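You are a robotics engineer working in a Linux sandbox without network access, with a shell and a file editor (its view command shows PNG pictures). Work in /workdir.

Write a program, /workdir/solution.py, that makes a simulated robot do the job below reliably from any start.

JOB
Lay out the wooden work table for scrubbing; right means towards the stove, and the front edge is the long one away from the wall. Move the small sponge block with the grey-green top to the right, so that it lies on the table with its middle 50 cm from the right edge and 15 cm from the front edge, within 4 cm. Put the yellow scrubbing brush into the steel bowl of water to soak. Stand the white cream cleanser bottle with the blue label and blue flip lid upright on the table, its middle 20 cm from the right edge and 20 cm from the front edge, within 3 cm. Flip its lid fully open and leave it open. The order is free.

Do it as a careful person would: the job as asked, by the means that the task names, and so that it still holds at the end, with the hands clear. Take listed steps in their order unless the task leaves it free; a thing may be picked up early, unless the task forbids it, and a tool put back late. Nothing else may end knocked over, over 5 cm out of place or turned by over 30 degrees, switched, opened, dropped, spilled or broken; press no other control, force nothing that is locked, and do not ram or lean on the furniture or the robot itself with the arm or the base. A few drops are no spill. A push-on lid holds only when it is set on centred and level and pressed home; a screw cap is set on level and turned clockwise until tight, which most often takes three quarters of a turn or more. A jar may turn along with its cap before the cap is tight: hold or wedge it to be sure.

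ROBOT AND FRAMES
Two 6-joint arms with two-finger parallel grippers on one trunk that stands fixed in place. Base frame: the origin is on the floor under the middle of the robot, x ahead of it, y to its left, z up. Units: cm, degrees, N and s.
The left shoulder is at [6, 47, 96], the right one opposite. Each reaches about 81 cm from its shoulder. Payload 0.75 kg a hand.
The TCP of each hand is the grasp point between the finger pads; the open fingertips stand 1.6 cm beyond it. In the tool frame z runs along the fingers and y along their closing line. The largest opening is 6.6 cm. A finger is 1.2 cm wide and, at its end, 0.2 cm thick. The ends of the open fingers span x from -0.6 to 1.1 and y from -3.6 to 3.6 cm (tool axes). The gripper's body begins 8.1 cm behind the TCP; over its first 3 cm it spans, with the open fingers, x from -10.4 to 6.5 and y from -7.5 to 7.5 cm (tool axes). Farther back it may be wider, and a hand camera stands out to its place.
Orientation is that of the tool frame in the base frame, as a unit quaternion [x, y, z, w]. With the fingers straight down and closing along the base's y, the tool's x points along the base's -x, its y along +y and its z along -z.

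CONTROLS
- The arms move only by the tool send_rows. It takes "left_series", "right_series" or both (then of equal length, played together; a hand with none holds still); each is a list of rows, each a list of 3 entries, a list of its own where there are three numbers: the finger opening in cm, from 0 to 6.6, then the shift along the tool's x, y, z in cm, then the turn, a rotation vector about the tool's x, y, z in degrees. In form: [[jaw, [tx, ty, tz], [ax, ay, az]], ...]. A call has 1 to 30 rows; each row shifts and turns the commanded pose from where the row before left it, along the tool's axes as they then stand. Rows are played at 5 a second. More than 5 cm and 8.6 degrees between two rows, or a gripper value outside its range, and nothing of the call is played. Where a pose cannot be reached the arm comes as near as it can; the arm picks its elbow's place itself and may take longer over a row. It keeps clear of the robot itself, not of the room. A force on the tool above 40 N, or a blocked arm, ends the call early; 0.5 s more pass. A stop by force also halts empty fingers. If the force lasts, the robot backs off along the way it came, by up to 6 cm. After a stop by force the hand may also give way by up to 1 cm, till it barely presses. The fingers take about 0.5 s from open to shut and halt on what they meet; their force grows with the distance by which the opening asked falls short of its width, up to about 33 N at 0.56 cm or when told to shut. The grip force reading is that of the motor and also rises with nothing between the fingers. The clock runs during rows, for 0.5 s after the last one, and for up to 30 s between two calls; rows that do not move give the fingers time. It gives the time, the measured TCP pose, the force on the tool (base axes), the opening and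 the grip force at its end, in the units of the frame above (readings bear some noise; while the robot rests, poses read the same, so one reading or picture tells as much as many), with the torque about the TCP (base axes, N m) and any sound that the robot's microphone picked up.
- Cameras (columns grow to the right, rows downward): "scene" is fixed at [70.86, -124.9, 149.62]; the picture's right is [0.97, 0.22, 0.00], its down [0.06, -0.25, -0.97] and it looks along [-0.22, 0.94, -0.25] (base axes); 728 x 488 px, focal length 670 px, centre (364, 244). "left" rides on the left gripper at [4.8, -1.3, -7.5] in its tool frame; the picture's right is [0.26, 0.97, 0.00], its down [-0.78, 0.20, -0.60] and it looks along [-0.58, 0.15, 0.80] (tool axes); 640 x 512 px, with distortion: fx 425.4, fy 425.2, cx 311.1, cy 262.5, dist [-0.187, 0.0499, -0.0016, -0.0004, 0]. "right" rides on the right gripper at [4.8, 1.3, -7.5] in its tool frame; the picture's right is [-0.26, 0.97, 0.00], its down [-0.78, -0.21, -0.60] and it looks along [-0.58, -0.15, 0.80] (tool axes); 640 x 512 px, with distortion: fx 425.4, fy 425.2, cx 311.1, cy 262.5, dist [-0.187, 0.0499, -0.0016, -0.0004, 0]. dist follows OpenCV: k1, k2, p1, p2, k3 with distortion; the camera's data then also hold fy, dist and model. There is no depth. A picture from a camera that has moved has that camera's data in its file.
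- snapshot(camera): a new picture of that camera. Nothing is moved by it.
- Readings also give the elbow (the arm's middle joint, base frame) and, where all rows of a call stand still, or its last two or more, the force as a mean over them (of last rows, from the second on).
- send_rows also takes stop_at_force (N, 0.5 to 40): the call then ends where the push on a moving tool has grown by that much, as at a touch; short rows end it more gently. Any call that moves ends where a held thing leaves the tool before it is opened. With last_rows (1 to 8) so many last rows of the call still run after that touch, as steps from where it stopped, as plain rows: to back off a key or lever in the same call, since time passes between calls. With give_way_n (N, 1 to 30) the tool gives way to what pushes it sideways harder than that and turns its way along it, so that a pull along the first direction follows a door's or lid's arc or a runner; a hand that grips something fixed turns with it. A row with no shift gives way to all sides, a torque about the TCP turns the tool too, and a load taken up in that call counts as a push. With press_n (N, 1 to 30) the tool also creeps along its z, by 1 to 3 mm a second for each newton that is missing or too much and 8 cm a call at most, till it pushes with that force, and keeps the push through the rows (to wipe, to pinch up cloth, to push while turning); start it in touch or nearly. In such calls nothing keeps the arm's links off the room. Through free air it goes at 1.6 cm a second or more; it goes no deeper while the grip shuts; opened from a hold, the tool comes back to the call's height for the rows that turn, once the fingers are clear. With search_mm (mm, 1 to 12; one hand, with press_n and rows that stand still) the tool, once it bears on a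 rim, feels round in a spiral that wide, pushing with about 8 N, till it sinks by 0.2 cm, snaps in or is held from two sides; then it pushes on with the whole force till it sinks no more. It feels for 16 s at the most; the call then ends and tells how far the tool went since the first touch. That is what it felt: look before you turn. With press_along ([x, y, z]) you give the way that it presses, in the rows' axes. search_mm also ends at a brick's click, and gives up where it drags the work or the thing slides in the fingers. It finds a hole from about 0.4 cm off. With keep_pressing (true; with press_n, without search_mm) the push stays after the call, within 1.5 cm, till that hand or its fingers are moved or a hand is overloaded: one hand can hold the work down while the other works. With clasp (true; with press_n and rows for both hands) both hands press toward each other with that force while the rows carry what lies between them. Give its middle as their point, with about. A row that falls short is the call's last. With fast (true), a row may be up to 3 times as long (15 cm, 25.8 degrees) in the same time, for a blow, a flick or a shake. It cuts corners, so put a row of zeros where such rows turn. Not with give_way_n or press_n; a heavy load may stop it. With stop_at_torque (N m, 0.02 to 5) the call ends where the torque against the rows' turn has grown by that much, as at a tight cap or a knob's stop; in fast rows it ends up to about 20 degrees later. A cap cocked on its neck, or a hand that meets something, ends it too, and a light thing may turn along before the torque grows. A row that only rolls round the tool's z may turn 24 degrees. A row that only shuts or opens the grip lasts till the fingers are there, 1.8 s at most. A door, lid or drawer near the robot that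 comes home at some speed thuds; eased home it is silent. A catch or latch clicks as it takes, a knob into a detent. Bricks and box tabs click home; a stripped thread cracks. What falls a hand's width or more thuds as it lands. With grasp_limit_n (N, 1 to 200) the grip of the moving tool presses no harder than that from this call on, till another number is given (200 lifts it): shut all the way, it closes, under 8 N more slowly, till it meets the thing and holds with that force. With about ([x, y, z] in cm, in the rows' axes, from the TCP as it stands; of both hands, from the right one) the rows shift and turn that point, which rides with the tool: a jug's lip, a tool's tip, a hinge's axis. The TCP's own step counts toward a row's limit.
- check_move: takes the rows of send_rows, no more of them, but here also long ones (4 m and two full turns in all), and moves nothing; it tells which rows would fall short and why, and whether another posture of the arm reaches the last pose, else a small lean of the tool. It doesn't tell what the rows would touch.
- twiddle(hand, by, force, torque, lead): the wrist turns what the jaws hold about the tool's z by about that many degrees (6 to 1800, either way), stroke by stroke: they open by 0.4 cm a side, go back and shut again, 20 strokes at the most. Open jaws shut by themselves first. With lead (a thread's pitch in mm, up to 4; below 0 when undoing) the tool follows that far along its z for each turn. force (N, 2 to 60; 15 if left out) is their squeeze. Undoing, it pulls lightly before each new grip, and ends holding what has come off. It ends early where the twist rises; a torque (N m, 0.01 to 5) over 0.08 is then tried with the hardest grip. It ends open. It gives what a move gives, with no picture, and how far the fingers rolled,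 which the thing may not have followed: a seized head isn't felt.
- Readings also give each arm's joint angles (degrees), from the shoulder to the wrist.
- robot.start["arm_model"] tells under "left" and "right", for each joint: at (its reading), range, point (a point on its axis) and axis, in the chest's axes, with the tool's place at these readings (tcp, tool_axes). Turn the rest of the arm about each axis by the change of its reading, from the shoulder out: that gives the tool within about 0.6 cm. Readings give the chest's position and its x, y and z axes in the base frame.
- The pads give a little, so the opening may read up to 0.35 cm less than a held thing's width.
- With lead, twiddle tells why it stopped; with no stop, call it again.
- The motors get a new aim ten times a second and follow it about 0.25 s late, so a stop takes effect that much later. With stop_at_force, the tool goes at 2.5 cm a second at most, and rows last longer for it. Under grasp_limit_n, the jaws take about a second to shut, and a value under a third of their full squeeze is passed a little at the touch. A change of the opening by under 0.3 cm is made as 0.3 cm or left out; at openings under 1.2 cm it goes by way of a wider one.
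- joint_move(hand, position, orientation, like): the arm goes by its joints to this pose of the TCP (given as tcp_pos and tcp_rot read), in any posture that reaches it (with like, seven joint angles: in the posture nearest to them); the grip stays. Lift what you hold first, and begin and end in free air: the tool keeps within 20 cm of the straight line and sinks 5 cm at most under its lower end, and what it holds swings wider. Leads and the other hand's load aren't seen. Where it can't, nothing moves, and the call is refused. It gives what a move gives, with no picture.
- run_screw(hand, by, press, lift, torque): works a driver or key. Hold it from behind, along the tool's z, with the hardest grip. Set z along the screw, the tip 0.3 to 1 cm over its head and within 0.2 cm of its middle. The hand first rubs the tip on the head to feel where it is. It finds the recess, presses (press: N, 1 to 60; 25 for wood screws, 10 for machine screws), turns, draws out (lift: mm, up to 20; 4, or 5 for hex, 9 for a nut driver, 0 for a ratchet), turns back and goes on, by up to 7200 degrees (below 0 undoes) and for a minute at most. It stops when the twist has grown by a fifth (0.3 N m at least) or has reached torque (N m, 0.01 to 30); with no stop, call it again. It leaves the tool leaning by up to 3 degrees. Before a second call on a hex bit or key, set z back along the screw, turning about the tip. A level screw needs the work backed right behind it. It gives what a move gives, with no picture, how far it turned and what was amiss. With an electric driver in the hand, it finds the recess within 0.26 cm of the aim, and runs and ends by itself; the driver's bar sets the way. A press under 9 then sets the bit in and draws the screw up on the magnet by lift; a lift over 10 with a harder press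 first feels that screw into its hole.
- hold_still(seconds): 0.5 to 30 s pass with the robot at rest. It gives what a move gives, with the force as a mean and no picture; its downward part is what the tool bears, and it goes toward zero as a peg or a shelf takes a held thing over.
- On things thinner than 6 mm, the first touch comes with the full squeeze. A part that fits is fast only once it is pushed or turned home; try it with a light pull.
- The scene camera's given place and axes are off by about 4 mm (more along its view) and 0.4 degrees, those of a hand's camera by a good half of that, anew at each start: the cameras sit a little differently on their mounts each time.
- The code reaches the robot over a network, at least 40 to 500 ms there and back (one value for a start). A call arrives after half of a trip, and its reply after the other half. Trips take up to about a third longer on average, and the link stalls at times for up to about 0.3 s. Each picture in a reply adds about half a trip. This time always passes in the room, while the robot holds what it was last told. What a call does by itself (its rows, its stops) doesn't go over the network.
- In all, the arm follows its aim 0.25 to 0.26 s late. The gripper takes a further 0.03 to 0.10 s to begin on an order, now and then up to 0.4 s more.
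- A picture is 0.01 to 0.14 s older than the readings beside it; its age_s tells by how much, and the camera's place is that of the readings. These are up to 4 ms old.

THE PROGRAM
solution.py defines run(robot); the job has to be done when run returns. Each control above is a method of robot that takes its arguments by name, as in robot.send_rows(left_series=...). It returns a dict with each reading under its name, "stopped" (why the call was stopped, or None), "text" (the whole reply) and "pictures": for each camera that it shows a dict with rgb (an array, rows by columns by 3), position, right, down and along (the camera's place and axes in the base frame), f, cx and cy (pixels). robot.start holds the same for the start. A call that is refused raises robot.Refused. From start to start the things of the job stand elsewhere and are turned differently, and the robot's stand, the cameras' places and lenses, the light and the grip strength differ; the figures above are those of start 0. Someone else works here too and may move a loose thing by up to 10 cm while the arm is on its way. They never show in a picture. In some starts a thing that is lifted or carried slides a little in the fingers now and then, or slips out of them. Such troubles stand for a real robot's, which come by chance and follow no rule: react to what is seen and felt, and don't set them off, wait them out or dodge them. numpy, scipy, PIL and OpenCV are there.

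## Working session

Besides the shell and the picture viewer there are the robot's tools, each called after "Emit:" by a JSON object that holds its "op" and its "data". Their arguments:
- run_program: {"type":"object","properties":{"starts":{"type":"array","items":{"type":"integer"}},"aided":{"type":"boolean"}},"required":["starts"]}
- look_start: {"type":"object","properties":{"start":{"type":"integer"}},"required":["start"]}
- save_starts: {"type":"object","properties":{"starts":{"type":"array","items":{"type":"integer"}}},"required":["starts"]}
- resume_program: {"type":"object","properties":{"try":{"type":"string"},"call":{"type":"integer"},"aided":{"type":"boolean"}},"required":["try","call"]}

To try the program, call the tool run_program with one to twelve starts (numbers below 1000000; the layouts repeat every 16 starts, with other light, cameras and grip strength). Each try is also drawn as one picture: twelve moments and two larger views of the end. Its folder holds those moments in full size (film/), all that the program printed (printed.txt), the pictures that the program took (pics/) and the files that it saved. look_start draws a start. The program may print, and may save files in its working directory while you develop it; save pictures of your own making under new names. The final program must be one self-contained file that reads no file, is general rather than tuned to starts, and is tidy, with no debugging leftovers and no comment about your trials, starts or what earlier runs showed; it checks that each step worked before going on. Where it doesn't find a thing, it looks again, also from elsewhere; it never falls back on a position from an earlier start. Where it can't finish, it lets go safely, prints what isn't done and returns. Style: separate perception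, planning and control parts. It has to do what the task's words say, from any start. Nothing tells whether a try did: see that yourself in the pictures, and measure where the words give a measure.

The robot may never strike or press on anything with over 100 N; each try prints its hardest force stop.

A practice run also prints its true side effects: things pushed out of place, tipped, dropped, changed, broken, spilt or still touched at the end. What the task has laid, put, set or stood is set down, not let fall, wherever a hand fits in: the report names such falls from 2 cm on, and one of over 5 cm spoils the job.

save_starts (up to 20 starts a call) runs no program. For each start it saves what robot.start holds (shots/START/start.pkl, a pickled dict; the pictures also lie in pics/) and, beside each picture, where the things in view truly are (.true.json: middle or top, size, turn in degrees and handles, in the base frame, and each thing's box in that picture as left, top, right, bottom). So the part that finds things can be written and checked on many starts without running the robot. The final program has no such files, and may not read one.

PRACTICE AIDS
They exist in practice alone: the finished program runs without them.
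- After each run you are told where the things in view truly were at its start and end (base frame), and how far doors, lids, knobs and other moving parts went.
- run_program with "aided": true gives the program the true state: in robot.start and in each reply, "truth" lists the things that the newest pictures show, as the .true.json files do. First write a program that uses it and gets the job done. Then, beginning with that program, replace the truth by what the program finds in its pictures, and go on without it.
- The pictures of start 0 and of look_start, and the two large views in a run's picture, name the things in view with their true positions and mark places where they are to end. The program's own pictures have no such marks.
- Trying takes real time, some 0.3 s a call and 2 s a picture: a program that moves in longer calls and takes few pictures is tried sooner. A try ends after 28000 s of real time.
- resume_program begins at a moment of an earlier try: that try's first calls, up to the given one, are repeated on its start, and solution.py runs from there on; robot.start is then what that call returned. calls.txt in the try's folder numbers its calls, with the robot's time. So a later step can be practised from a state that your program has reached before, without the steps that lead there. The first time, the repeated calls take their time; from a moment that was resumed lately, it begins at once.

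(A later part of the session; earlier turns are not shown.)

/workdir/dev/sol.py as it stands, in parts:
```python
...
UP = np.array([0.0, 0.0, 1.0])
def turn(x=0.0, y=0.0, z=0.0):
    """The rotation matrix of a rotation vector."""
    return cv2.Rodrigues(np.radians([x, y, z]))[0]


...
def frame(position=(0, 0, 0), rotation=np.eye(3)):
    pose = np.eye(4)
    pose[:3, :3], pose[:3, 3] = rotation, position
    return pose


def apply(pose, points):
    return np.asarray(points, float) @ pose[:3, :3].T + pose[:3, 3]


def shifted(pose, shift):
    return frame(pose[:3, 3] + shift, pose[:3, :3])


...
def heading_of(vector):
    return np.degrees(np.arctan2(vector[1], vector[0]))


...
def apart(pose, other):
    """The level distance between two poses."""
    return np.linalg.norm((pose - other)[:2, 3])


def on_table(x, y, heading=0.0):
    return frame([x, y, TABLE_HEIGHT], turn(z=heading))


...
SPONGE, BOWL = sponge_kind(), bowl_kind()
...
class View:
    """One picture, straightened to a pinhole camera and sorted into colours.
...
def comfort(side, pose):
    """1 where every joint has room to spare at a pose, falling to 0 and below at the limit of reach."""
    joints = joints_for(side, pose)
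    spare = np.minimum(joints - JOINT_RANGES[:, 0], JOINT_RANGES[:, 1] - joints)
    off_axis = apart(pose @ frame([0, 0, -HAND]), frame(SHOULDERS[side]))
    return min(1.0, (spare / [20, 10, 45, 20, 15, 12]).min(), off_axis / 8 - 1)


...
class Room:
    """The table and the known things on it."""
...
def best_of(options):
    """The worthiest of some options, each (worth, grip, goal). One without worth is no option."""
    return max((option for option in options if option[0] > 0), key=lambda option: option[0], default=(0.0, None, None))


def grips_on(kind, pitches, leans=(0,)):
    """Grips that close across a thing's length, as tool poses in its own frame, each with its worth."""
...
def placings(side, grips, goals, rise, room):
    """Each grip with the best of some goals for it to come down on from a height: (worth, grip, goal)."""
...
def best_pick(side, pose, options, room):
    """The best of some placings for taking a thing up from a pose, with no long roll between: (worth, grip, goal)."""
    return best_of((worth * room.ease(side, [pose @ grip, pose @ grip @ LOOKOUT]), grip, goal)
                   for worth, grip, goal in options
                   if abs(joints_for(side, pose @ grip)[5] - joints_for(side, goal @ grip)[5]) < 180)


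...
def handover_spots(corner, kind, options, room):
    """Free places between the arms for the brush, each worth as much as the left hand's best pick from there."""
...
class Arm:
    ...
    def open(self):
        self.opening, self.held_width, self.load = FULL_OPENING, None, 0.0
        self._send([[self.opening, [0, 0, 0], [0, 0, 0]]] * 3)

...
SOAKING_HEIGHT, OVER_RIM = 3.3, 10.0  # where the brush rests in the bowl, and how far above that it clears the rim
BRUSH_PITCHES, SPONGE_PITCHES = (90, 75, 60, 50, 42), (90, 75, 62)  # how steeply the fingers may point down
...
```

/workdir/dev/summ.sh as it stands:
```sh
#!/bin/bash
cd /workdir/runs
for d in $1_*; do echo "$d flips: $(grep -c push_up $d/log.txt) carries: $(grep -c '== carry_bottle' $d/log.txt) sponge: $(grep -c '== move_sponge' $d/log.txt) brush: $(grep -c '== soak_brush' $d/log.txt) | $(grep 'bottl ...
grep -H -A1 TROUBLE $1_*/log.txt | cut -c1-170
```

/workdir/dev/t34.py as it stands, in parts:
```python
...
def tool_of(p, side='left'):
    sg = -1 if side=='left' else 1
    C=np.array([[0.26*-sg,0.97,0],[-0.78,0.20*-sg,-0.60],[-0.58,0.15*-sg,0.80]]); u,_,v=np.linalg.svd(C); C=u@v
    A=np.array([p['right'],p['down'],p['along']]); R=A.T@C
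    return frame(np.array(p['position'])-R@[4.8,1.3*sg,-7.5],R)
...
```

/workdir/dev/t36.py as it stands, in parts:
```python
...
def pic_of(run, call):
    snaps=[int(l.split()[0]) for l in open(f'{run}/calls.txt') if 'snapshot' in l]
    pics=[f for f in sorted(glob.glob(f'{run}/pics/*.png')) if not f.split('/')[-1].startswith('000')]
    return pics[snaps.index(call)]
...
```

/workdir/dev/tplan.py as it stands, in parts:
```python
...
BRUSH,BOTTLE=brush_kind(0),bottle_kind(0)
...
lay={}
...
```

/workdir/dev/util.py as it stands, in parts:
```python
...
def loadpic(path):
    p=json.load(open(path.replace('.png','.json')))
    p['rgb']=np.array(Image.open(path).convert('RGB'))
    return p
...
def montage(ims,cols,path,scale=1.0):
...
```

```bash
cd /workdir/dev; ./summ.sh 052; sed -n '/== soak_brush/,/== bottle_stands/p' ../runs/052_start89/log.txt | cut -c1-210
```

```text
052_start12 flips: 1 carries: 2 sponge: 1 brush: 1 |  True [-1.6  0.2  0.6]  True [-1.6  0.3  1.1]  | 
052_start27 flips: 1 carries: 2 sponge: 1 brush: 2 |  True [ 0.1 -0.4  0.6]  True [ 0.2 -0.5  0.7]  | 
052_start55 flips: 1 carries: 3 sponge: 1 brush: 1 |  True [ 1.  -1.8  0.1]  False [ 1.4 -1.9  0.1]  True [-1.1  1.3 -0. ]  | 
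052_start57 flips: 1 carries: 3 sponge: 1 brush: 1 |  False [ 0.9 -2.1 -0.2]  True [0.6 0.3 0.2]  True [ 1.   0.2 -0.1]  | 
052_start77 flips: 1 carries: 2 sponge: 1 brush: 1 |  True [ 0.  -0.6  0.3]  True [-0.1 -0.8  0.4]  | 
052_start78 flips: 1 carries: 2 sponge: 1 brush: 1 |  True [-0.2 -1.2  0.3]  True [-0.3 -1.1  0.3]  | 
052_start79 flips: 1 carries: 2 sponge: 1 brush: 1 |  True [ 0.2 -1.6 -0.3]  True [ 0.3 -1.4 -0.4]  | 
052_start80 flips: 1 carries: 3 sponge: 1 brush: 2 |  False [ 3.  -3.1  0.1]  True [-0.6  0.9 -0.1]  True [-0.7  0.8 -0.3]  | 
052_start81 flips: 1 carries: 3 sponge: 1 brush: 1 |  False [-3.5  1.   0.2]  True [0.5 0.4 0.5]  True [0.5 0.6 0.4]  | [87] SOUND heard: click 
052_start82 flips: 1 carries: 2 sponge: 1 brush: 1 |  True [-0.5 -1.1  0.1]  True [-0.6 -1.   0.1]  | 
052_start83 flips: 1 carries: 2 sponge: 1 brush: 1 |  True [-0.2 -0.9  0.5]  True [ 0.1 -1.   0.4]  | 
052_start89 flips: 1 carries: 2 sponge: 1 brush: 1 |  True [-0.4 -0.9  0.1]  True [-0.4 -0.9 -0.2]  | 
052_start27/log.txt:[21] TROUBLE the brush is not where it was
052_start27/log.txt-[21] confirm brush 0.00 [32.8 -2.9 90. ] h-169 t0 skew [-0.5  0.8  1.9] true [34.3, -13.2, 94.2] -167.0 tilt 0
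--
052_start80/log.txt:[19] TROUBLE the brush is not where it was
052_start80/log.txt-[19] confirm brush 0.00 [34.6 -8.1 90. ] h-24 t0 skew [ 0.4 -0.2 -5.2] true [35.8, -15.8, 94.2] -28.0 tilt 0
--
052_start89/log.txt:[61] TROUBLE the arm is held up
052_start89/log.txt-[61]     left lower [ 58.6  29.  104. ]  q [18. 75. -1. 55.] w 2.01
[5] == soak_brush
[5] route right to [ 38. -22. 130.] n47 gap 4.5 zmax 130 (0.0s)
[6]     right _realign [ 30.  -47.  115.8]  q [-19.  91.  -0. 109.] w 6.6
[8] detect brush 0.98 [ 30.7 -24.4  90.6] h5 t0  skew [ 3.2  2.1 -1.6] true [31.1, -24.3, 94.2] 5.0 tilt 0
[8] detect brush 0.30 [ 32.7 -23.2  90.4] h3 t0  skew [ 3.4  1.9 -1.5] true [31.1, -24.3, 94.2] 5.0 tilt 0
[8] detect brush 0.30 [ 29.8 -25.6  90.6] h10 t0  skew [ 3.4  1.  -1.5] true [31.1, -24.3, 94.2] 5.0 tilt 0
[8] detect bottle 0.94 [46.9 -2.6 90. ] h-1 t0  skew [ 2.7  0.9 -1.5] true [46.8, -1.4, 100.3] -90.0 tilt 0 lid -0.0
[8] route right to [ 29.3 -20.6 118.8] n77 gap 4.5 zmax 130 (0.0s)
[11] detect brush 0.98 [ 30.7 -25.6  90. ] h4 t0  skew [ 1.   1.3 -2.2] true [31.1, -24.3, 94.2] 5.0 tilt 0
[11] detect brush 0.28 [ 32.  -24.5  91. ] h1 t0  skew [ 1.2  2.  -2.1] true [31.1, -24.3, 94.2] 5.0 tilt 0
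[11] detect brush 0.27 [ 30.5 -24.9  91. ] h-171 t0  skew [ 1.   2.1 -2.1] true [31.1, -24.3, 94.2] 5.0 tilt 0
[11] route right to [ 38. -26. 119.] n68 gap 4.5 zmax 119 (0.0s)
[14] find_corner [ 23.7 -39.4  90. ] h-0 t0 (0.0s)
[14] route right to [ 29.7 -33.5 105. ] n36 gap 4.5 zmax 119 (0.0s)
[16] find_corner [ 23.7 -39.   90. ] h-0 t0 (0.0s)
[16] best_pick left 0.00  (0.0s)
[16] == hand_brush_over
[16] best_pick left 0.00  (0.1s)
[16] best_pick right 0.69 at [ 29.7 -25.7  97. ] head -124 pitch 90 x [-1.  -0.1  0. ] -> at [32.3 -9.1 97. ] head -65 pitch 90 x [-0.4  0.9 -0. ] (0.1s)
[16] route left to [ 30.  47. 116.] n47 gap 4.5 zmax 125 (0.0s)
[17] route right to [ 22.2 -26.2 109. ] n25 gap 4.5 zmax 109 (0.0s)
[19] confirm brush 0.91 [ 31.5 -25.6  90.4] h4 t0 skew [-0.1  0.2 -4.1] true [31.1, -24.3, 94.2] 5.0 tilt 0
[20]     right move [ 30.4 -25.8 101.5] err [-0.1 -0.1 -0.4] q [ -6. 106.   0.  81.] w 6.6
[21] fit brush 0.93 [ 31.8 -25.   90.1] h4 t0  skew [-0.4 -0.5 -4. ] true [31.1, -24.3, 94.2] 5.0 tilt 0
[22]     right move [ 31.  -25.  101.5] err [ 0.2  0.2 -0. ] q [ -4. 104.   1.  81.] w 6.6
[23]     right move [ 30.7 -25.2  96.7] err [-0.1 -0.1 -0.3] q [ -3. 111.   1.  72.] w 6.6
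[24]     right close [ 30.7 -25.3  96.5]  q [ -2. 111.   0.  72.] w 2.14
[26]     right move [ 30.6 -25.3  99.3] err [-0.1 -0.1  0. ] q [ -4. 108.   0.  77.] w 2.14
[26] route right to [32.3 -9.1 99.8] n29 gap 4.2 zmax 100 (0.0s)
[28]     right move [32.2 -9.  98.6] err [-0.1  0.1 -0.4] q [21. 75.  1. 85.] w 2.14
[34]     right rest [32.1 -8.9 96.5]  q [22. 79.  1. 80.] w 2.11
[34]     right lower [32.1 -8.9 96.5]  q [22. 79.  1. 80.] w 2.11
[35]     right open [32.1 -8.9 96.4]  q [22. 79.  1. 80.] w 6.6
[36]     right move [ 32.3  -8.9 103. ] err [ 0.2 -0.  -0.4] q [21. 67.  1. 93.] w 6.6
[36] best_pick left 0.69 at [31.2 -6.7 97. ] head -65 pitch 60 x [-0.4  0.8 -0.5] -> at [ 58.4  28.9 101.2] head -24 pitch 60 x [-0.8  0.4 -0.5] (0.0s)
[36] route right to [ 30. -47. 116.] n42 gap 4.5 zmax 116 (0.0s)
[37] route left to [ 25.9   4.6 103.6] n49 gap 4.5 zmax 116 (0.0s)
[39] confirm brush 0.88 [31.  -9.4 90.8] h-67 t0 skew [-1.   1.8 -0.7] true [32.1, -9.0, 94.2] -64.0 tilt 0
[41]     left move [ 28.9  -4.2 101.8] err [ 0.2 -0.1  0.2] q [21. 74.  2. 55.] w 6.6
[42] fit brush 0.98 [31.5 -9.9 90.6] h-66 t0  skew [-1.6  0.7 -1.1] true [32.1, -9.0, 94.2] -64.0 tilt 0
[45]     left move [ 29.3  -4.6 101.5] err [0.2 0.  0.1] q [23. 72.  2. 57.] w 6.6
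[48]     left move [30.  -6.5 97.4] err [-0.   0.1 -0.2] q [28. 71.  2. 52.] w 6.6
[49]     left close [29.9 -6.4 97.3]  q [28. 70.  2. 54.] w 2.35
[50]     left move [29.7 -6.3 99.7] err [-0.1  0.  -0.4] q [28. 66.  2. 59.] w 2.35
[50] == bowl_stayed
[51] peeking [-5.7  1.8  2. ] 0 (0.1s)
[51] route left to [ 52.7  30.8 113.2] n66 gap 4.2 zmax 119 (0.2s)
[54] find_near bowl 0.50 [60.1 27.8 91.1] h-0 t0  skew [-1.9  5.  -1.1] true [61.5, 28.1, 95.5] 4.0 tilt 9
[54] == bowl_stayed True 
[54] route left to [ 58.4  28.9 111.2] n12 gap 3.9 zmax 113 (0.0s)
[60]     left move [ 58.5  29.1 103.9] err [0.1 0.2 0.7] q [18. 75. -1. 56.] w 2.01
[61] STOP stopped in row 1 (left hand): the force on the tool passed its limit at 40 N (the readings are from after the stop); the commanded pose is now the mea
[61] TROUBLE the arm is held up
[61]     left lower [ 58.6  29.  104. ]  q [18. 75. -1. 55.] w 2.01
[61] == recover
[62]     left _realign [ 58.6  29.  104. ]  q [18. 75. -1. 55.] w 2.01
[65]     left rest [ 58.8  29.  104. ]  q [18. 76. -1. 53.] w 2.01
[65]     left lower [ 58.8  29.  104. ]  q [18. 76. -1. 53.] w 2.01
[66]     left open [ 58.8  29.  103.8]  q [18. 76. -1. 53.] w 6.56
[67]     left move [ 54.2  30.9 110.9] err [-0.  -0.  -0.5] q [ 8. 76. -1. 63.] w 6.56
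[67] == brush_soaks
[67] route left to [ 44.  30. 130.] n48 gap 4.5 zmax 130 (0.0s)
[69] detect bowl 0.79 [62.9 27.2 90.8] h0 t0  skew [-1.5 -0.7 -0.3] true [62.0, 27.9, 95.0] 1.0 tilt 0
[69] detect sponge 0.98 [41.5 48.  90.4] h85 t0  skew [-1.3  0.5 -0.2] true [41.0, 48.5, 91.4]  tilt 
[69] route left to [ 46.8  32.8 126. ] n10 gap 4.5 zmax 131 (0.0s)
[71] confirm bowl 0.83 [61.5 27.6 91. ] h-0 t0 skew [-1.1  1.8  0.1] true [62.0, 27.9, 95.0] 1.0 tilt 0
[71] brush_in True (0.0s)
[71] == brush_soaks True 
[71] == bottle_stands
```

View /workdir/runs/052_start89/film.png

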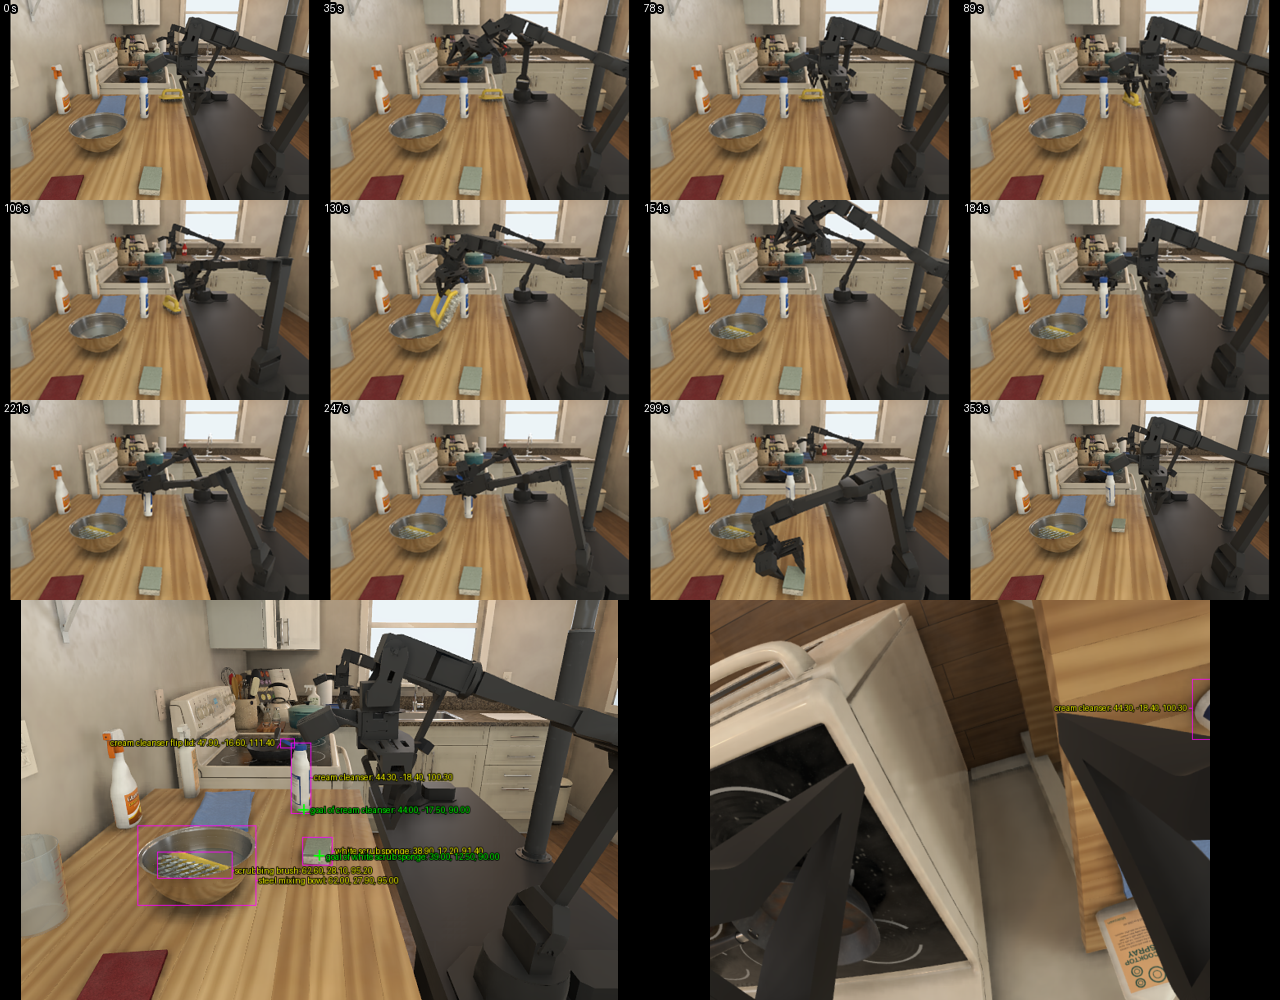

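```bash
cd /workdir/dev; cat > t37.py <<'EOF'
from t36 import *
run='/workdir/runs/052_start89'
ims=[np.array(Image.open(pic_of(run,c)).convert('RGB')) for c in (42,51,54)]
ims+=[np.array(Image.open(f).convert('RGB'))[60:,100:] for f in sorted(glob.glob(run+'/film/*.png'))[4:7]]
montage(ims,3,'/workdir/pics/a.png',1.0)
EOF
python t37.py; ls ../runs/052_start89/film; sed -n 47,68p ../runs/052_start89/calls.txt; cat hack_slip.py | head -40
```

```text
00_0s.png
01_35s.png
02_78s.png
03_89s.png
04_106s.png
05_130s.png
06_154s.png
07_184s.png
08_221s.png
09_247s.png
10_299s.png
11_353s.png
47 118.1 s send_rows
48 119.0 s send_rows
49 120.9 s send_rows
50 122.4 s send_rows
51 122.6 s snapshot
52 130.0 s send_rows
53 130.8 s send_rows
54 131.0 s snapshot
55 134.1 s send_rows
56 136.0 s send_rows
57 137.1 s send_rows
58 138.2 s send_rows
59 139.1 s send_rows
60 140.1 s send_rows
61 141.2 s send_rows
62 142.1 s joint_move
63 143.2 s send_rows
64 144.1 s send_rows
65 145.2 s send_rows
66 146.9 s send_rows
67 148.8 s send_rows
68 154.2 s send_rows

# practice only: drop the load in mid-carry, to exercise the recovery
_carry, _left = Job.carry, {'brush': 1, 'sponge': 1}
def _c(s, arm, thing, grip, tool):
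    n = thing.kind.name
    if arm.side == 'left' and _left[n]:
        _left[n] = 0
        share = np.random.default_rng(int(abs(arm.pose[0, 3]) * 1000)).uniform(0.25, 0.85)
        def follow(path, pace=3.0):
            del arm.follow
            k = max(int(share * len(path)), 1)
            arm.follow(path[:k], pace); _p('DROP', n, arm.pose[:3, 3]); print('drop', n, arm.pose[:3, 3].round(1))
            arm.robot.send_rows(left_series=[[6.6, [0, 0, 0], [0, 0, 0]]] * 4)
            arm.robot.send_rows(left_series=[[0.0, [0, 0, 0], [0, 0, 0]]] * 2)
            arm.follow(path[k:k + 2], pace)
            arm.follow(path[k:], pace)
        arm.follow = follow
    _carry(s, arm, thing, grip, tool)
Job.carry = _c
_MAXT = 8
```

View /workdir/pics/a.png

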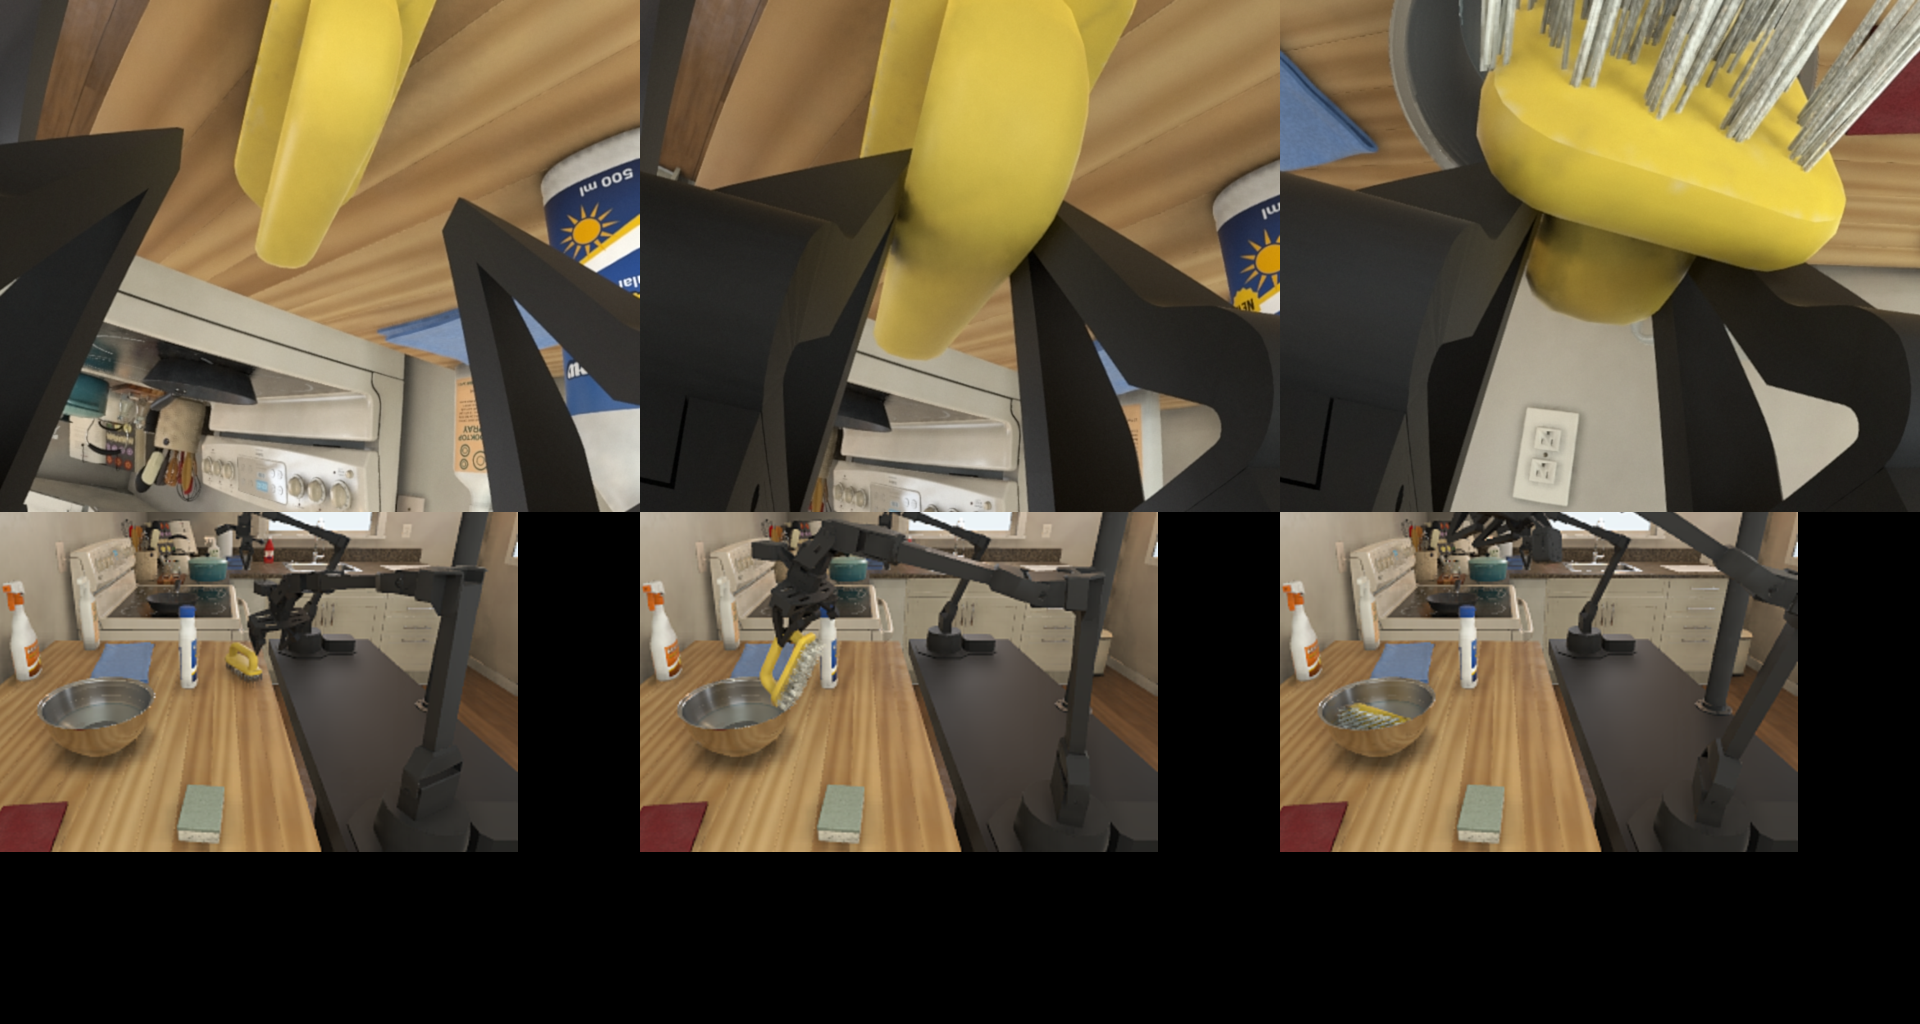

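```bash
cd /workdir/dev; cat tplan.py; cat t30.py | head -70; grep -h "left close\|left move\|left lower" ../runs/0[2-5]*/log.txt | awk '{print $NF}' | sort | uniq -c | sort -k2,2n | awk '$2>1.5 && $2<2.6' | tr '\n' ';'
```

```text
from sol import *
BRUSH,BOTTLE=brush_kind(0),bottle_kind(0)
import time,sys
np.set_printoptions(precision=1, suppress=True, linewidth=200)
L="0 (33,-8,-24;54,-2;68,26) 1 (32,-23,17;50,1;60,29) 2 (31,-13,72;47,0;59,22) 3 (49,-20,-113;51,-6;70,20) 4 (40,-14,41;52,-7;66,24) 5 (47,-24,141;50,-2;53,24) 6 (33,-11,-79;52,2;70,21) 7 (39,-22,-155;52,-1;57,30) 8 (37,-15,-116;49,0;57,20) 9 (31,-24,5;47,-1;62,28) 10 (35,-14,-120;56,-4;68,19) 11 (34,-4,-169;49,0;52,19) 12 (54,-16,179;56,-5;61,16) 13 (39,-15,36;54,0;65,23) 14 (36,-3,-27;54,-1;53,22) 15 (50,-20,59;52,-3;66,21)"
import re
from util import load
def g(T): return f"at {T[:3,3]} h{heading_of(T[:,2]):.0f} p{np.degrees(np.arcsin(-T[2,2])):.0f} camup {T[2,0]:.1f}"
lay={}
for s,body in re.findall(r'(\d+) \(([^)]*)\)',L):
    br,bo,bw=[[float(x) for x in p.split(',')] for p in body.split(';')]
    d,t=load(int(s)); sp=t['white scrub sponge']['centre'] if 'white scrub sponge' in t else [41,48.5]
    lay[int(s)]=(on_table(*br),on_table(*bo),on_table(*bw),on_table(*sp[:2],85),on_table(sp[0]-17,sp[1]-86))
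if __name__=='__main__':
  for s,(brush,bottle,bowl,sponge,corner) in lay.items():
    t0=time.time()
    room=Room([apply(bottle,BOTTLE.solid),apply(bowl,BOWL.solid),apply(sponge,SPONGE.solid)])
    grips = grips_on(BRUSH, np.eye(4), [(-1, 0, 7), (-3.6, 0, 6.9), (1.6, 0, 7)], (90, 75, 60, 50, 42), (0, -12, 12, -24, 24))
    goals = [(1.0, frame(bowl[:3,3] + SOAKING_HEIGHT * UP, turn(z=h))) for h in range(0, 360, 12)]
    options = placings("left", grips, goals, OVER_RIM, room); t1=time.time()
    w,grip,goal=best_pick('left',brush,options,room)
    out=f'{s} corner {corner[:2,3]} grips {len(grips)} opts {len(options)} best {max(o[0] for o in options):.2f} direct {w:.2f}'
    spots=handover_spots(corner,np.eye(4),options,room)
    if w<0.55*best_of(spots)[0]:
        w,gr,spot=best_pick('right',brush,placings('right',grips,spots,2.8,room),room)
        out+=f' | right {w:.2f}'
        if gr is not None:
            out+=f' {g(brush@gr)} -> {g(spot@gr)}'; brush=spot
            w,grip,goal=best_pick('left',brush,options,room)
    print(out,f'({t1-t0:.0f}s {time.time()-t1:.0f}s)')
    if grip is not None: print(f'     left {w:.2f} {g(brush@grip)} -> {g(goal@grip)} clear {room.clearance([goal@grip],HAND_POINTS):.1f} comf {comfort("left",goal@grip):.2f} {comfort("left",shifted(goal@grip,10*UP)):.2f} pickcomf {comfort("left",brush@grip):.2f}')
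import importlib.util,sys,numpy as np
spec=importlib.util.spec_from_file_location('s',sys.argv[1]); S=importlib.util.module_from_spec(spec); sys.modules['s']=S; spec.loader.exec_module(S)
np.set_printoptions(precision=1,suppress=True)
from scipy.spatial.transform import Rotation
start=S.frame([38.38,-10.22,104.87],Rotation.from_quat([0.705,-0.324,0.563,0.284]).as_matrix())
goal=S.on_table(24.3,-38,0)@S.OVERVIEW
print(S.joints_for('right',start),S.joints_for('right',goal))
for back in (7.5,9):
    c=S.apply(start,[0,0,back]); b=S.on_table(*c[:2],32)
    room=S.Room([S.apply(b,S.bottle_kind(150).solid)])
    p=S.route('right',start,goal,room,S.HAND_POINTS)
    print(back,c,None if p is None else (len(p),room.clearance(p,S.HAND_POINTS),[round(room.clearance([q],S.HAND_POINTS),1) for q in p[::3]]))
for rise in (0,6,14,24): print(rise,S.comfort('right',S.shifted(start,rise*S.UP)),S.comfort('right',S.shifted(goal,rise*S.UP)))
      3 2.01;      3 2.11;      1 2.12;      1 2.15;      4 2.18;      4 2.2;      4 2.21;      3 2.22;      4 2.23;     13 2.24;      6 2.25;     18 2.26;      7 2.28;     11 2.29;      9 2.3;     10 2.31;     10 2.32;      3 2.33;      5 2.34;     16 2.35;      5 2.36;      7 2.37;     36 2.38;     17 2.39;     21 2.4;      1 2.43;      4 2.46;      3 2.47;      4 2.51;     19 2.52;     14 2.53;     27 2.54;      3 2.55;      6 2.58;
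```

```bash
cd /workdir/dev; cat > t38.py <<'EOF'
# which hold is chosen, for several penalties on off-centre holds
import sol, sys
from tplan import *
from multiprocessing import Pool
def grips_pen(kind,pitches,leans,pen):
    out=[]
    for w,gr in grips_on(kind,pitches,leans):
        d=apart(gr,kind.holds[0]); out.append((w+d/40-d/pen,gr))
    return out
def one(a):
    s,pen,seed=a; brush,bottle,bowl,sponge,corner=lay[s]; rng=np.random.default_rng(seed+100*s)
    j=lambda T,sd: on_table(*(T[:2,3]+rng.normal(0,sd,2)),heading_of(T[:,0])+rng.normal(0,2))
    brush,bottle,bowl,corner=j(brush,0.8 if seed<2 else 4),j(bottle,0.7),j(bowl,0.8),on_table(*(corner[:2,3]+rng.normal(0,.7,2)))
    room=Room([apply(bottle,BOTTLE.solid),apply(bowl,BOWL.solid),apply(sponge,SPONGE.solid)])
    grips=grips_pen(BRUSH,BRUSH_PITCHES,(0,),pen)
    goals=[(w,frame(bowl[:3,3]+(SOAKING_HEIGHT+sh)*UP,turn(z=h))) for w,sh in ((1,0),(0.3,2)) for h in range(0,360,12)]
    options=placings('left',grips,goals,OVER_RIM,room); spots=handover_spots(corner,BRUSH,options,room); out=''
    if best_pick('left',brush,options,room)[0]<0.55*best_of(spots)[0]:
        g2=grips_pen(BRUSH,BRUSH_PITCHES,(0,-12,12,-24,24),pen)
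        picks={sd:best_pick(sd,brush,placings(sd,g2,spots,2.8,room),room) for sd in ('left','right')}; sd=max(picks,key=lambda k:picks[k][0]); w,gr,spot=picks[sd]
        if gr is not None: out=f'{sd[0].upper()}{gr[0,3]:+.1f}/{w:.2f} '; brush=j(spot,0.5)
    w,gr,goal=best_pick('left',brush,options,room)
    return out+('NONE' if gr is None else f'l{gr[0,3]:+.1f} p{np.degrees(np.arcsin(-gr[2,2])):.0f} c{comfort("left",brush@gr):.2f}/{comfort("left",shifted(goal@gr,10*UP)):.2f}')
if __name__=='__main__':
    pens=(40,10,6); jobs=[(s,p,k) for s in lay for k in (0,1) for p in pens]; R=Pool(4).map(one,jobs)
    for i in range(0,len(jobs),3): print(jobs[i][0],' | '.join(f'{r:40s}' for r in R[i:i+3]))
EOF
time OMP_NUM_THREADS=1 python t38.py
```

```text
0 l-3.6 p50 c1.00/0.46                     | l-3.6 p50 c1.00/0.46                     | l-3.6 p50 c1.00/0.46                    
0 l-3.6 p50 c1.00/0.61                     | l-3.6 p50 c1.00/0.61                     | l-3.6 p50 c1.00/0.61                    
1 R-1.0/0.78 l-3.6 p60 c1.00/0.92          | R-1.0/0.75 l-1.0 p50 c0.92/0.89          | R-1.0/0.75 l-1.0 p50 c0.92/0.89         
1 R-1.0/0.76 l-3.6 p60 c0.93/0.87          | R-1.0/0.73 l-1.0 p50 c0.83/0.84          | R-1.0/0.73 l-1.0 p50 c0.83/0.84         
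2 R-1.0/0.73 l-3.6 p60 c1.00/0.79          | R-1.0/0.71 l-1.0 p50 c1.00/0.76          | R-1.0/0.71 l-1.0 p50 c1.00/0.76         
2 R-1.0/0.75 l-3.6 p60 c0.96/0.84          | R-1.0/0.71 l-1.0 p50 c0.87/0.81          | R-1.0/0.71 l-1.0 p50 c0.87/0.81         
3 R-1.0/0.22 l-3.6 p42 c1.00/0.46          | R-1.0/0.12 l-3.6 p42 c1.00/0.46          | R-1.0/0.08 l-3.6 p42 c1.00/0.52         
3 R+1.6/0.18 l-3.6 p42 c1.00/0.32          | R-1.0/0.11 l-3.6 p42 c1.00/0.39          | R-1.0/0.07 l-3.6 p42 c1.00/0.39         
4 R-1.0/0.37 l-3.6 p50 c1.00/0.60          | R-1.0/0.28 l-3.6 p50 c1.00/0.60          | R-1.0/0.19 l-3.6 p50 c1.00/0.60         
4 R-1.0/0.38 l-3.6 p50 c1.00/0.66          | R-1.0/0.29 l-3.6 p50 c1.00/0.66          | R-1.0/0.20 l-3.6 p50 c1.00/0.66         
5 R-1.0/0.82 l-1.0 p60 c1.00/1.00          | R-1.0/0.82 l-1.0 p60 c1.00/1.00          | R-1.0/0.82 l-1.0 p60 c1.00/1.00         
5 R-1.0/0.79 l-1.0 p60 c1.00/1.00          | R-1.0/0.79 l-1.0 p60 c1.00/1.00          | R-1.0/0.79 l-1.0 p60 c1.00/1.00         
6 l-3.6 p42 c1.00/0.57                     | l-3.6 p42 c1.00/0.57                     | l-3.6 p42 c1.00/0.57                    
6 l-3.6 p42 c1.00/0.41                     | l-3.6 p42 c1.00/0.41                     | l-3.6 p42 c1.00/0.41                    
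7 R-1.0/0.81 l-3.6 p60 c1.00/1.00          | R-1.0/0.81 l-1.0 p60 c1.00/1.00          | R-1.0/0.81 l-1.0 p60 c1.00/1.00         
7 R-1.0/0.81 l-3.6 p60 c0.94/1.00          | R-1.0/0.79 l-1.0 p50 c0.85/1.00          | R-1.0/0.79 l-1.0 p50 c0.85/1.00         
8 R-1.0/0.77 l-3.6 p60 c1.00/1.00          | R-1.0/0.75 l-1.0 p50 c0.99/1.00          | R-1.0/0.75 l-1.0 p50 c0.99/1.00         
8 R-1.0/0.73 l-3.6 p60 c0.99/0.83          | R-1.0/0.69 l-1.0 p50 c0.90/0.79          | R-1.0/0.69 l-1.0 p50 c0.90/0.79         
9 R-1.0/0.73 l-3.6 p60 c1.00/0.80          | R-1.0/0.70 l-1.0 p50 c1.00/0.77          | R-1.0/0.70 l-1.0 p50 c1.00/0.77         
9 R-1.0/0.70 l-3.6 p60 c1.00/0.73          | R-1.0/0.67 l-1.0 p50 c0.92/0.69          | R-1.0/0.67 l-1.0 p50 c0.92/0.69         
10 R-1.0/0.31 l-3.6 p42 c1.00/0.55          | R-1.0/0.17 l-3.6 p42 c1.00/0.55          | R-1.0/0.12 l-3.6 p50 c1.00/0.18         
10 R-1.0/0.30 l-3.6 p42 c1.00/0.54          | R-1.0/0.17 l-3.6 p42 c1.00/0.54          | R-1.0/0.11 l-3.6 p50 c0.97/0.15         
11 R-1.0/0.81 l-1.0 p60 c1.00/1.00          | R-1.0/0.81 l-1.0 p60 c1.00/1.00          | R-1.0/0.81 l-1.0 p60 c1.00/1.00         
11 R-1.0/0.80 l-1.0 p60 c1.00/1.00          | R-1.0/0.80 l-1.0 p60 c1.00/1.00          | R-1.0/0.80 l-1.0 p60 c1.00/1.00         
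12 R+1.6/0.39 l-3.6 p50 c1.00/0.75          | R+1.6/0.22 l-3.6 p50 c1.00/0.75          | R-1.0/0.21 l-1.0 p50 c1.00/0.19         
12 R+1.6/0.38 l-3.6 p50 c1.00/0.76          | R-1.0/0.24 l-1.0 p50 c1.00/0.20          | R-1.0/0.24 l-1.0 p50 c1.00/0.20         
13 R-1.0/0.40 l-3.6 p50 c1.00/0.55          | R-1.0/0.30 l-3.6 p50 c1.00/0.55          | R-1.0/0.21 l-3.6 p50 c1.00/0.55         
13 R-1.0/0.48 l-3.6 p50 c1.00/0.71          | R-1.0/0.36 l-3.6 p50 c1.00/0.71          | R-1.0/0.28 l-1.0 p50 c1.00/0.40         
14 l-1.0 p60 c1.00/1.00                     | l-1.0 p60 c1.00/1.00                     | l-1.0 p60 c1.00/1.00                    
14 l-1.0 p60 c1.00/0.97                     | l-1.0 p60 c1.00/0.97                     | l-1.0 p60 c1.00/0.97                    
15 R-1.0/0.39 l-3.6 p50 c1.00/0.53          | R-1.0/0.29 l-3.6 p50 c1.00/0.53          | R-1.0/0.20 l-3.6 p50 c1.00/0.53         
15 R-1.0/0.40 l-3.6 p50 c1.00/0.60          | R-1.0/0.30 l-3.6 p50 c1.00/0.60          | R-1.0/0.21 l-3.6 p50 c1.00/0.60         
real	7m46.869s
user	14m12.886s
sys	0m0.223s
```

```bash
cd /workdir/dev; cat > t39.py <<'EOF'
from t36 import *
def cases():
    for run in sorted(glob.glob('/workdir/runs/0[1-5]*_start*')):
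        try: L=open(run+'/log.txt').read().split('\n')
        except FileNotFoundError: continue
        for i,l in enumerate(L):
            if '] peeking' in l:
                c=next((x for x in L[i+1:i+6] if '== bowl_stayed' in x),None)
                if c: yield run,int(l[1:l.index(']')]),int(c[1:c.index(']')])
def one(c):
    run,a,b=c
    try: ms=[]; ps=[loadpic(pic_of(run,k)) for k in (a,b)]
    except Exception: return None
    for p in ps: ms.append(View(p,None,tool_of(p),2.3).masks['yellow'])
    return run.split('/')[-1],a,b,round((ms[0]&ms[1]).sum()/max((ms[0]|ms[1]).sum(),1),3),int(ms[0].sum()),int(ms[1].sum())
if __name__=='__main__':
    R=sorted([r for r in Pool(4).map(one,list(cases())) if r],key=lambda r:r[3]); print(len(R))
    for r in R[:16]: print(r)
    print(np.percentile([r[3] for r in R],[5,10,25,50,75]))
    ims=[np.array(Image.open(pic_of('/workdir/runs/'+r[0],k)).convert('RGB')) for r in R[:9] for k in r[1:3]]
    montage(ims,6,'/workdir/pics/a.png',0.5)
EOF
time OMP_NUM_THREADS=1 python t39.py
```

```text
100
('052_start89', 51, 54, np.float64(0.471), 57500, 52666)
('018_start2', 26, 28, np.float64(0.841), 75457, 85077)
('018_start7', 42, 45, np.float64(0.88), 70405, 73387)
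('018_start11', 28, 31, np.float64(0.891), 77336, 77791)
('022_start50', 30, 32, np.float64(0.894), 80087, 88187)
('023_start66', 31, 33, np.float64(0.909), 84562, 91481)
('022_start51', 51, 53, np.float64(0.923), 53714, 52147)
('023_start61', 63, 65, np.float64(0.931), 53838, 50153)
('021_start4', 70, 72, np.float64(0.933), 54083, 52835)
('017_start5', 46, 49, np.float64(0.935), 64396, 60788)
('022_start54', 30, 32, np.float64(0.935), 54273, 57576)
('027_start14', 58, 60, np.float64(0.942), 55634, 56022)
('024_start2', 58, 60, np.float64(0.944), 95486, 93322)
('017_start6', 59, 62, np.float64(0.946), 53669, 52428)
('019_start27', 30, 32, np.float64(0.946), 75896, 72658)
('022_start52', 70, 72, np.float64(0.946), 55798, 56994)
[0.91 0.94 0.95 0.97 0.98]
real	0m18.799s
user	0m31.120s
sys	0m2.635s
```

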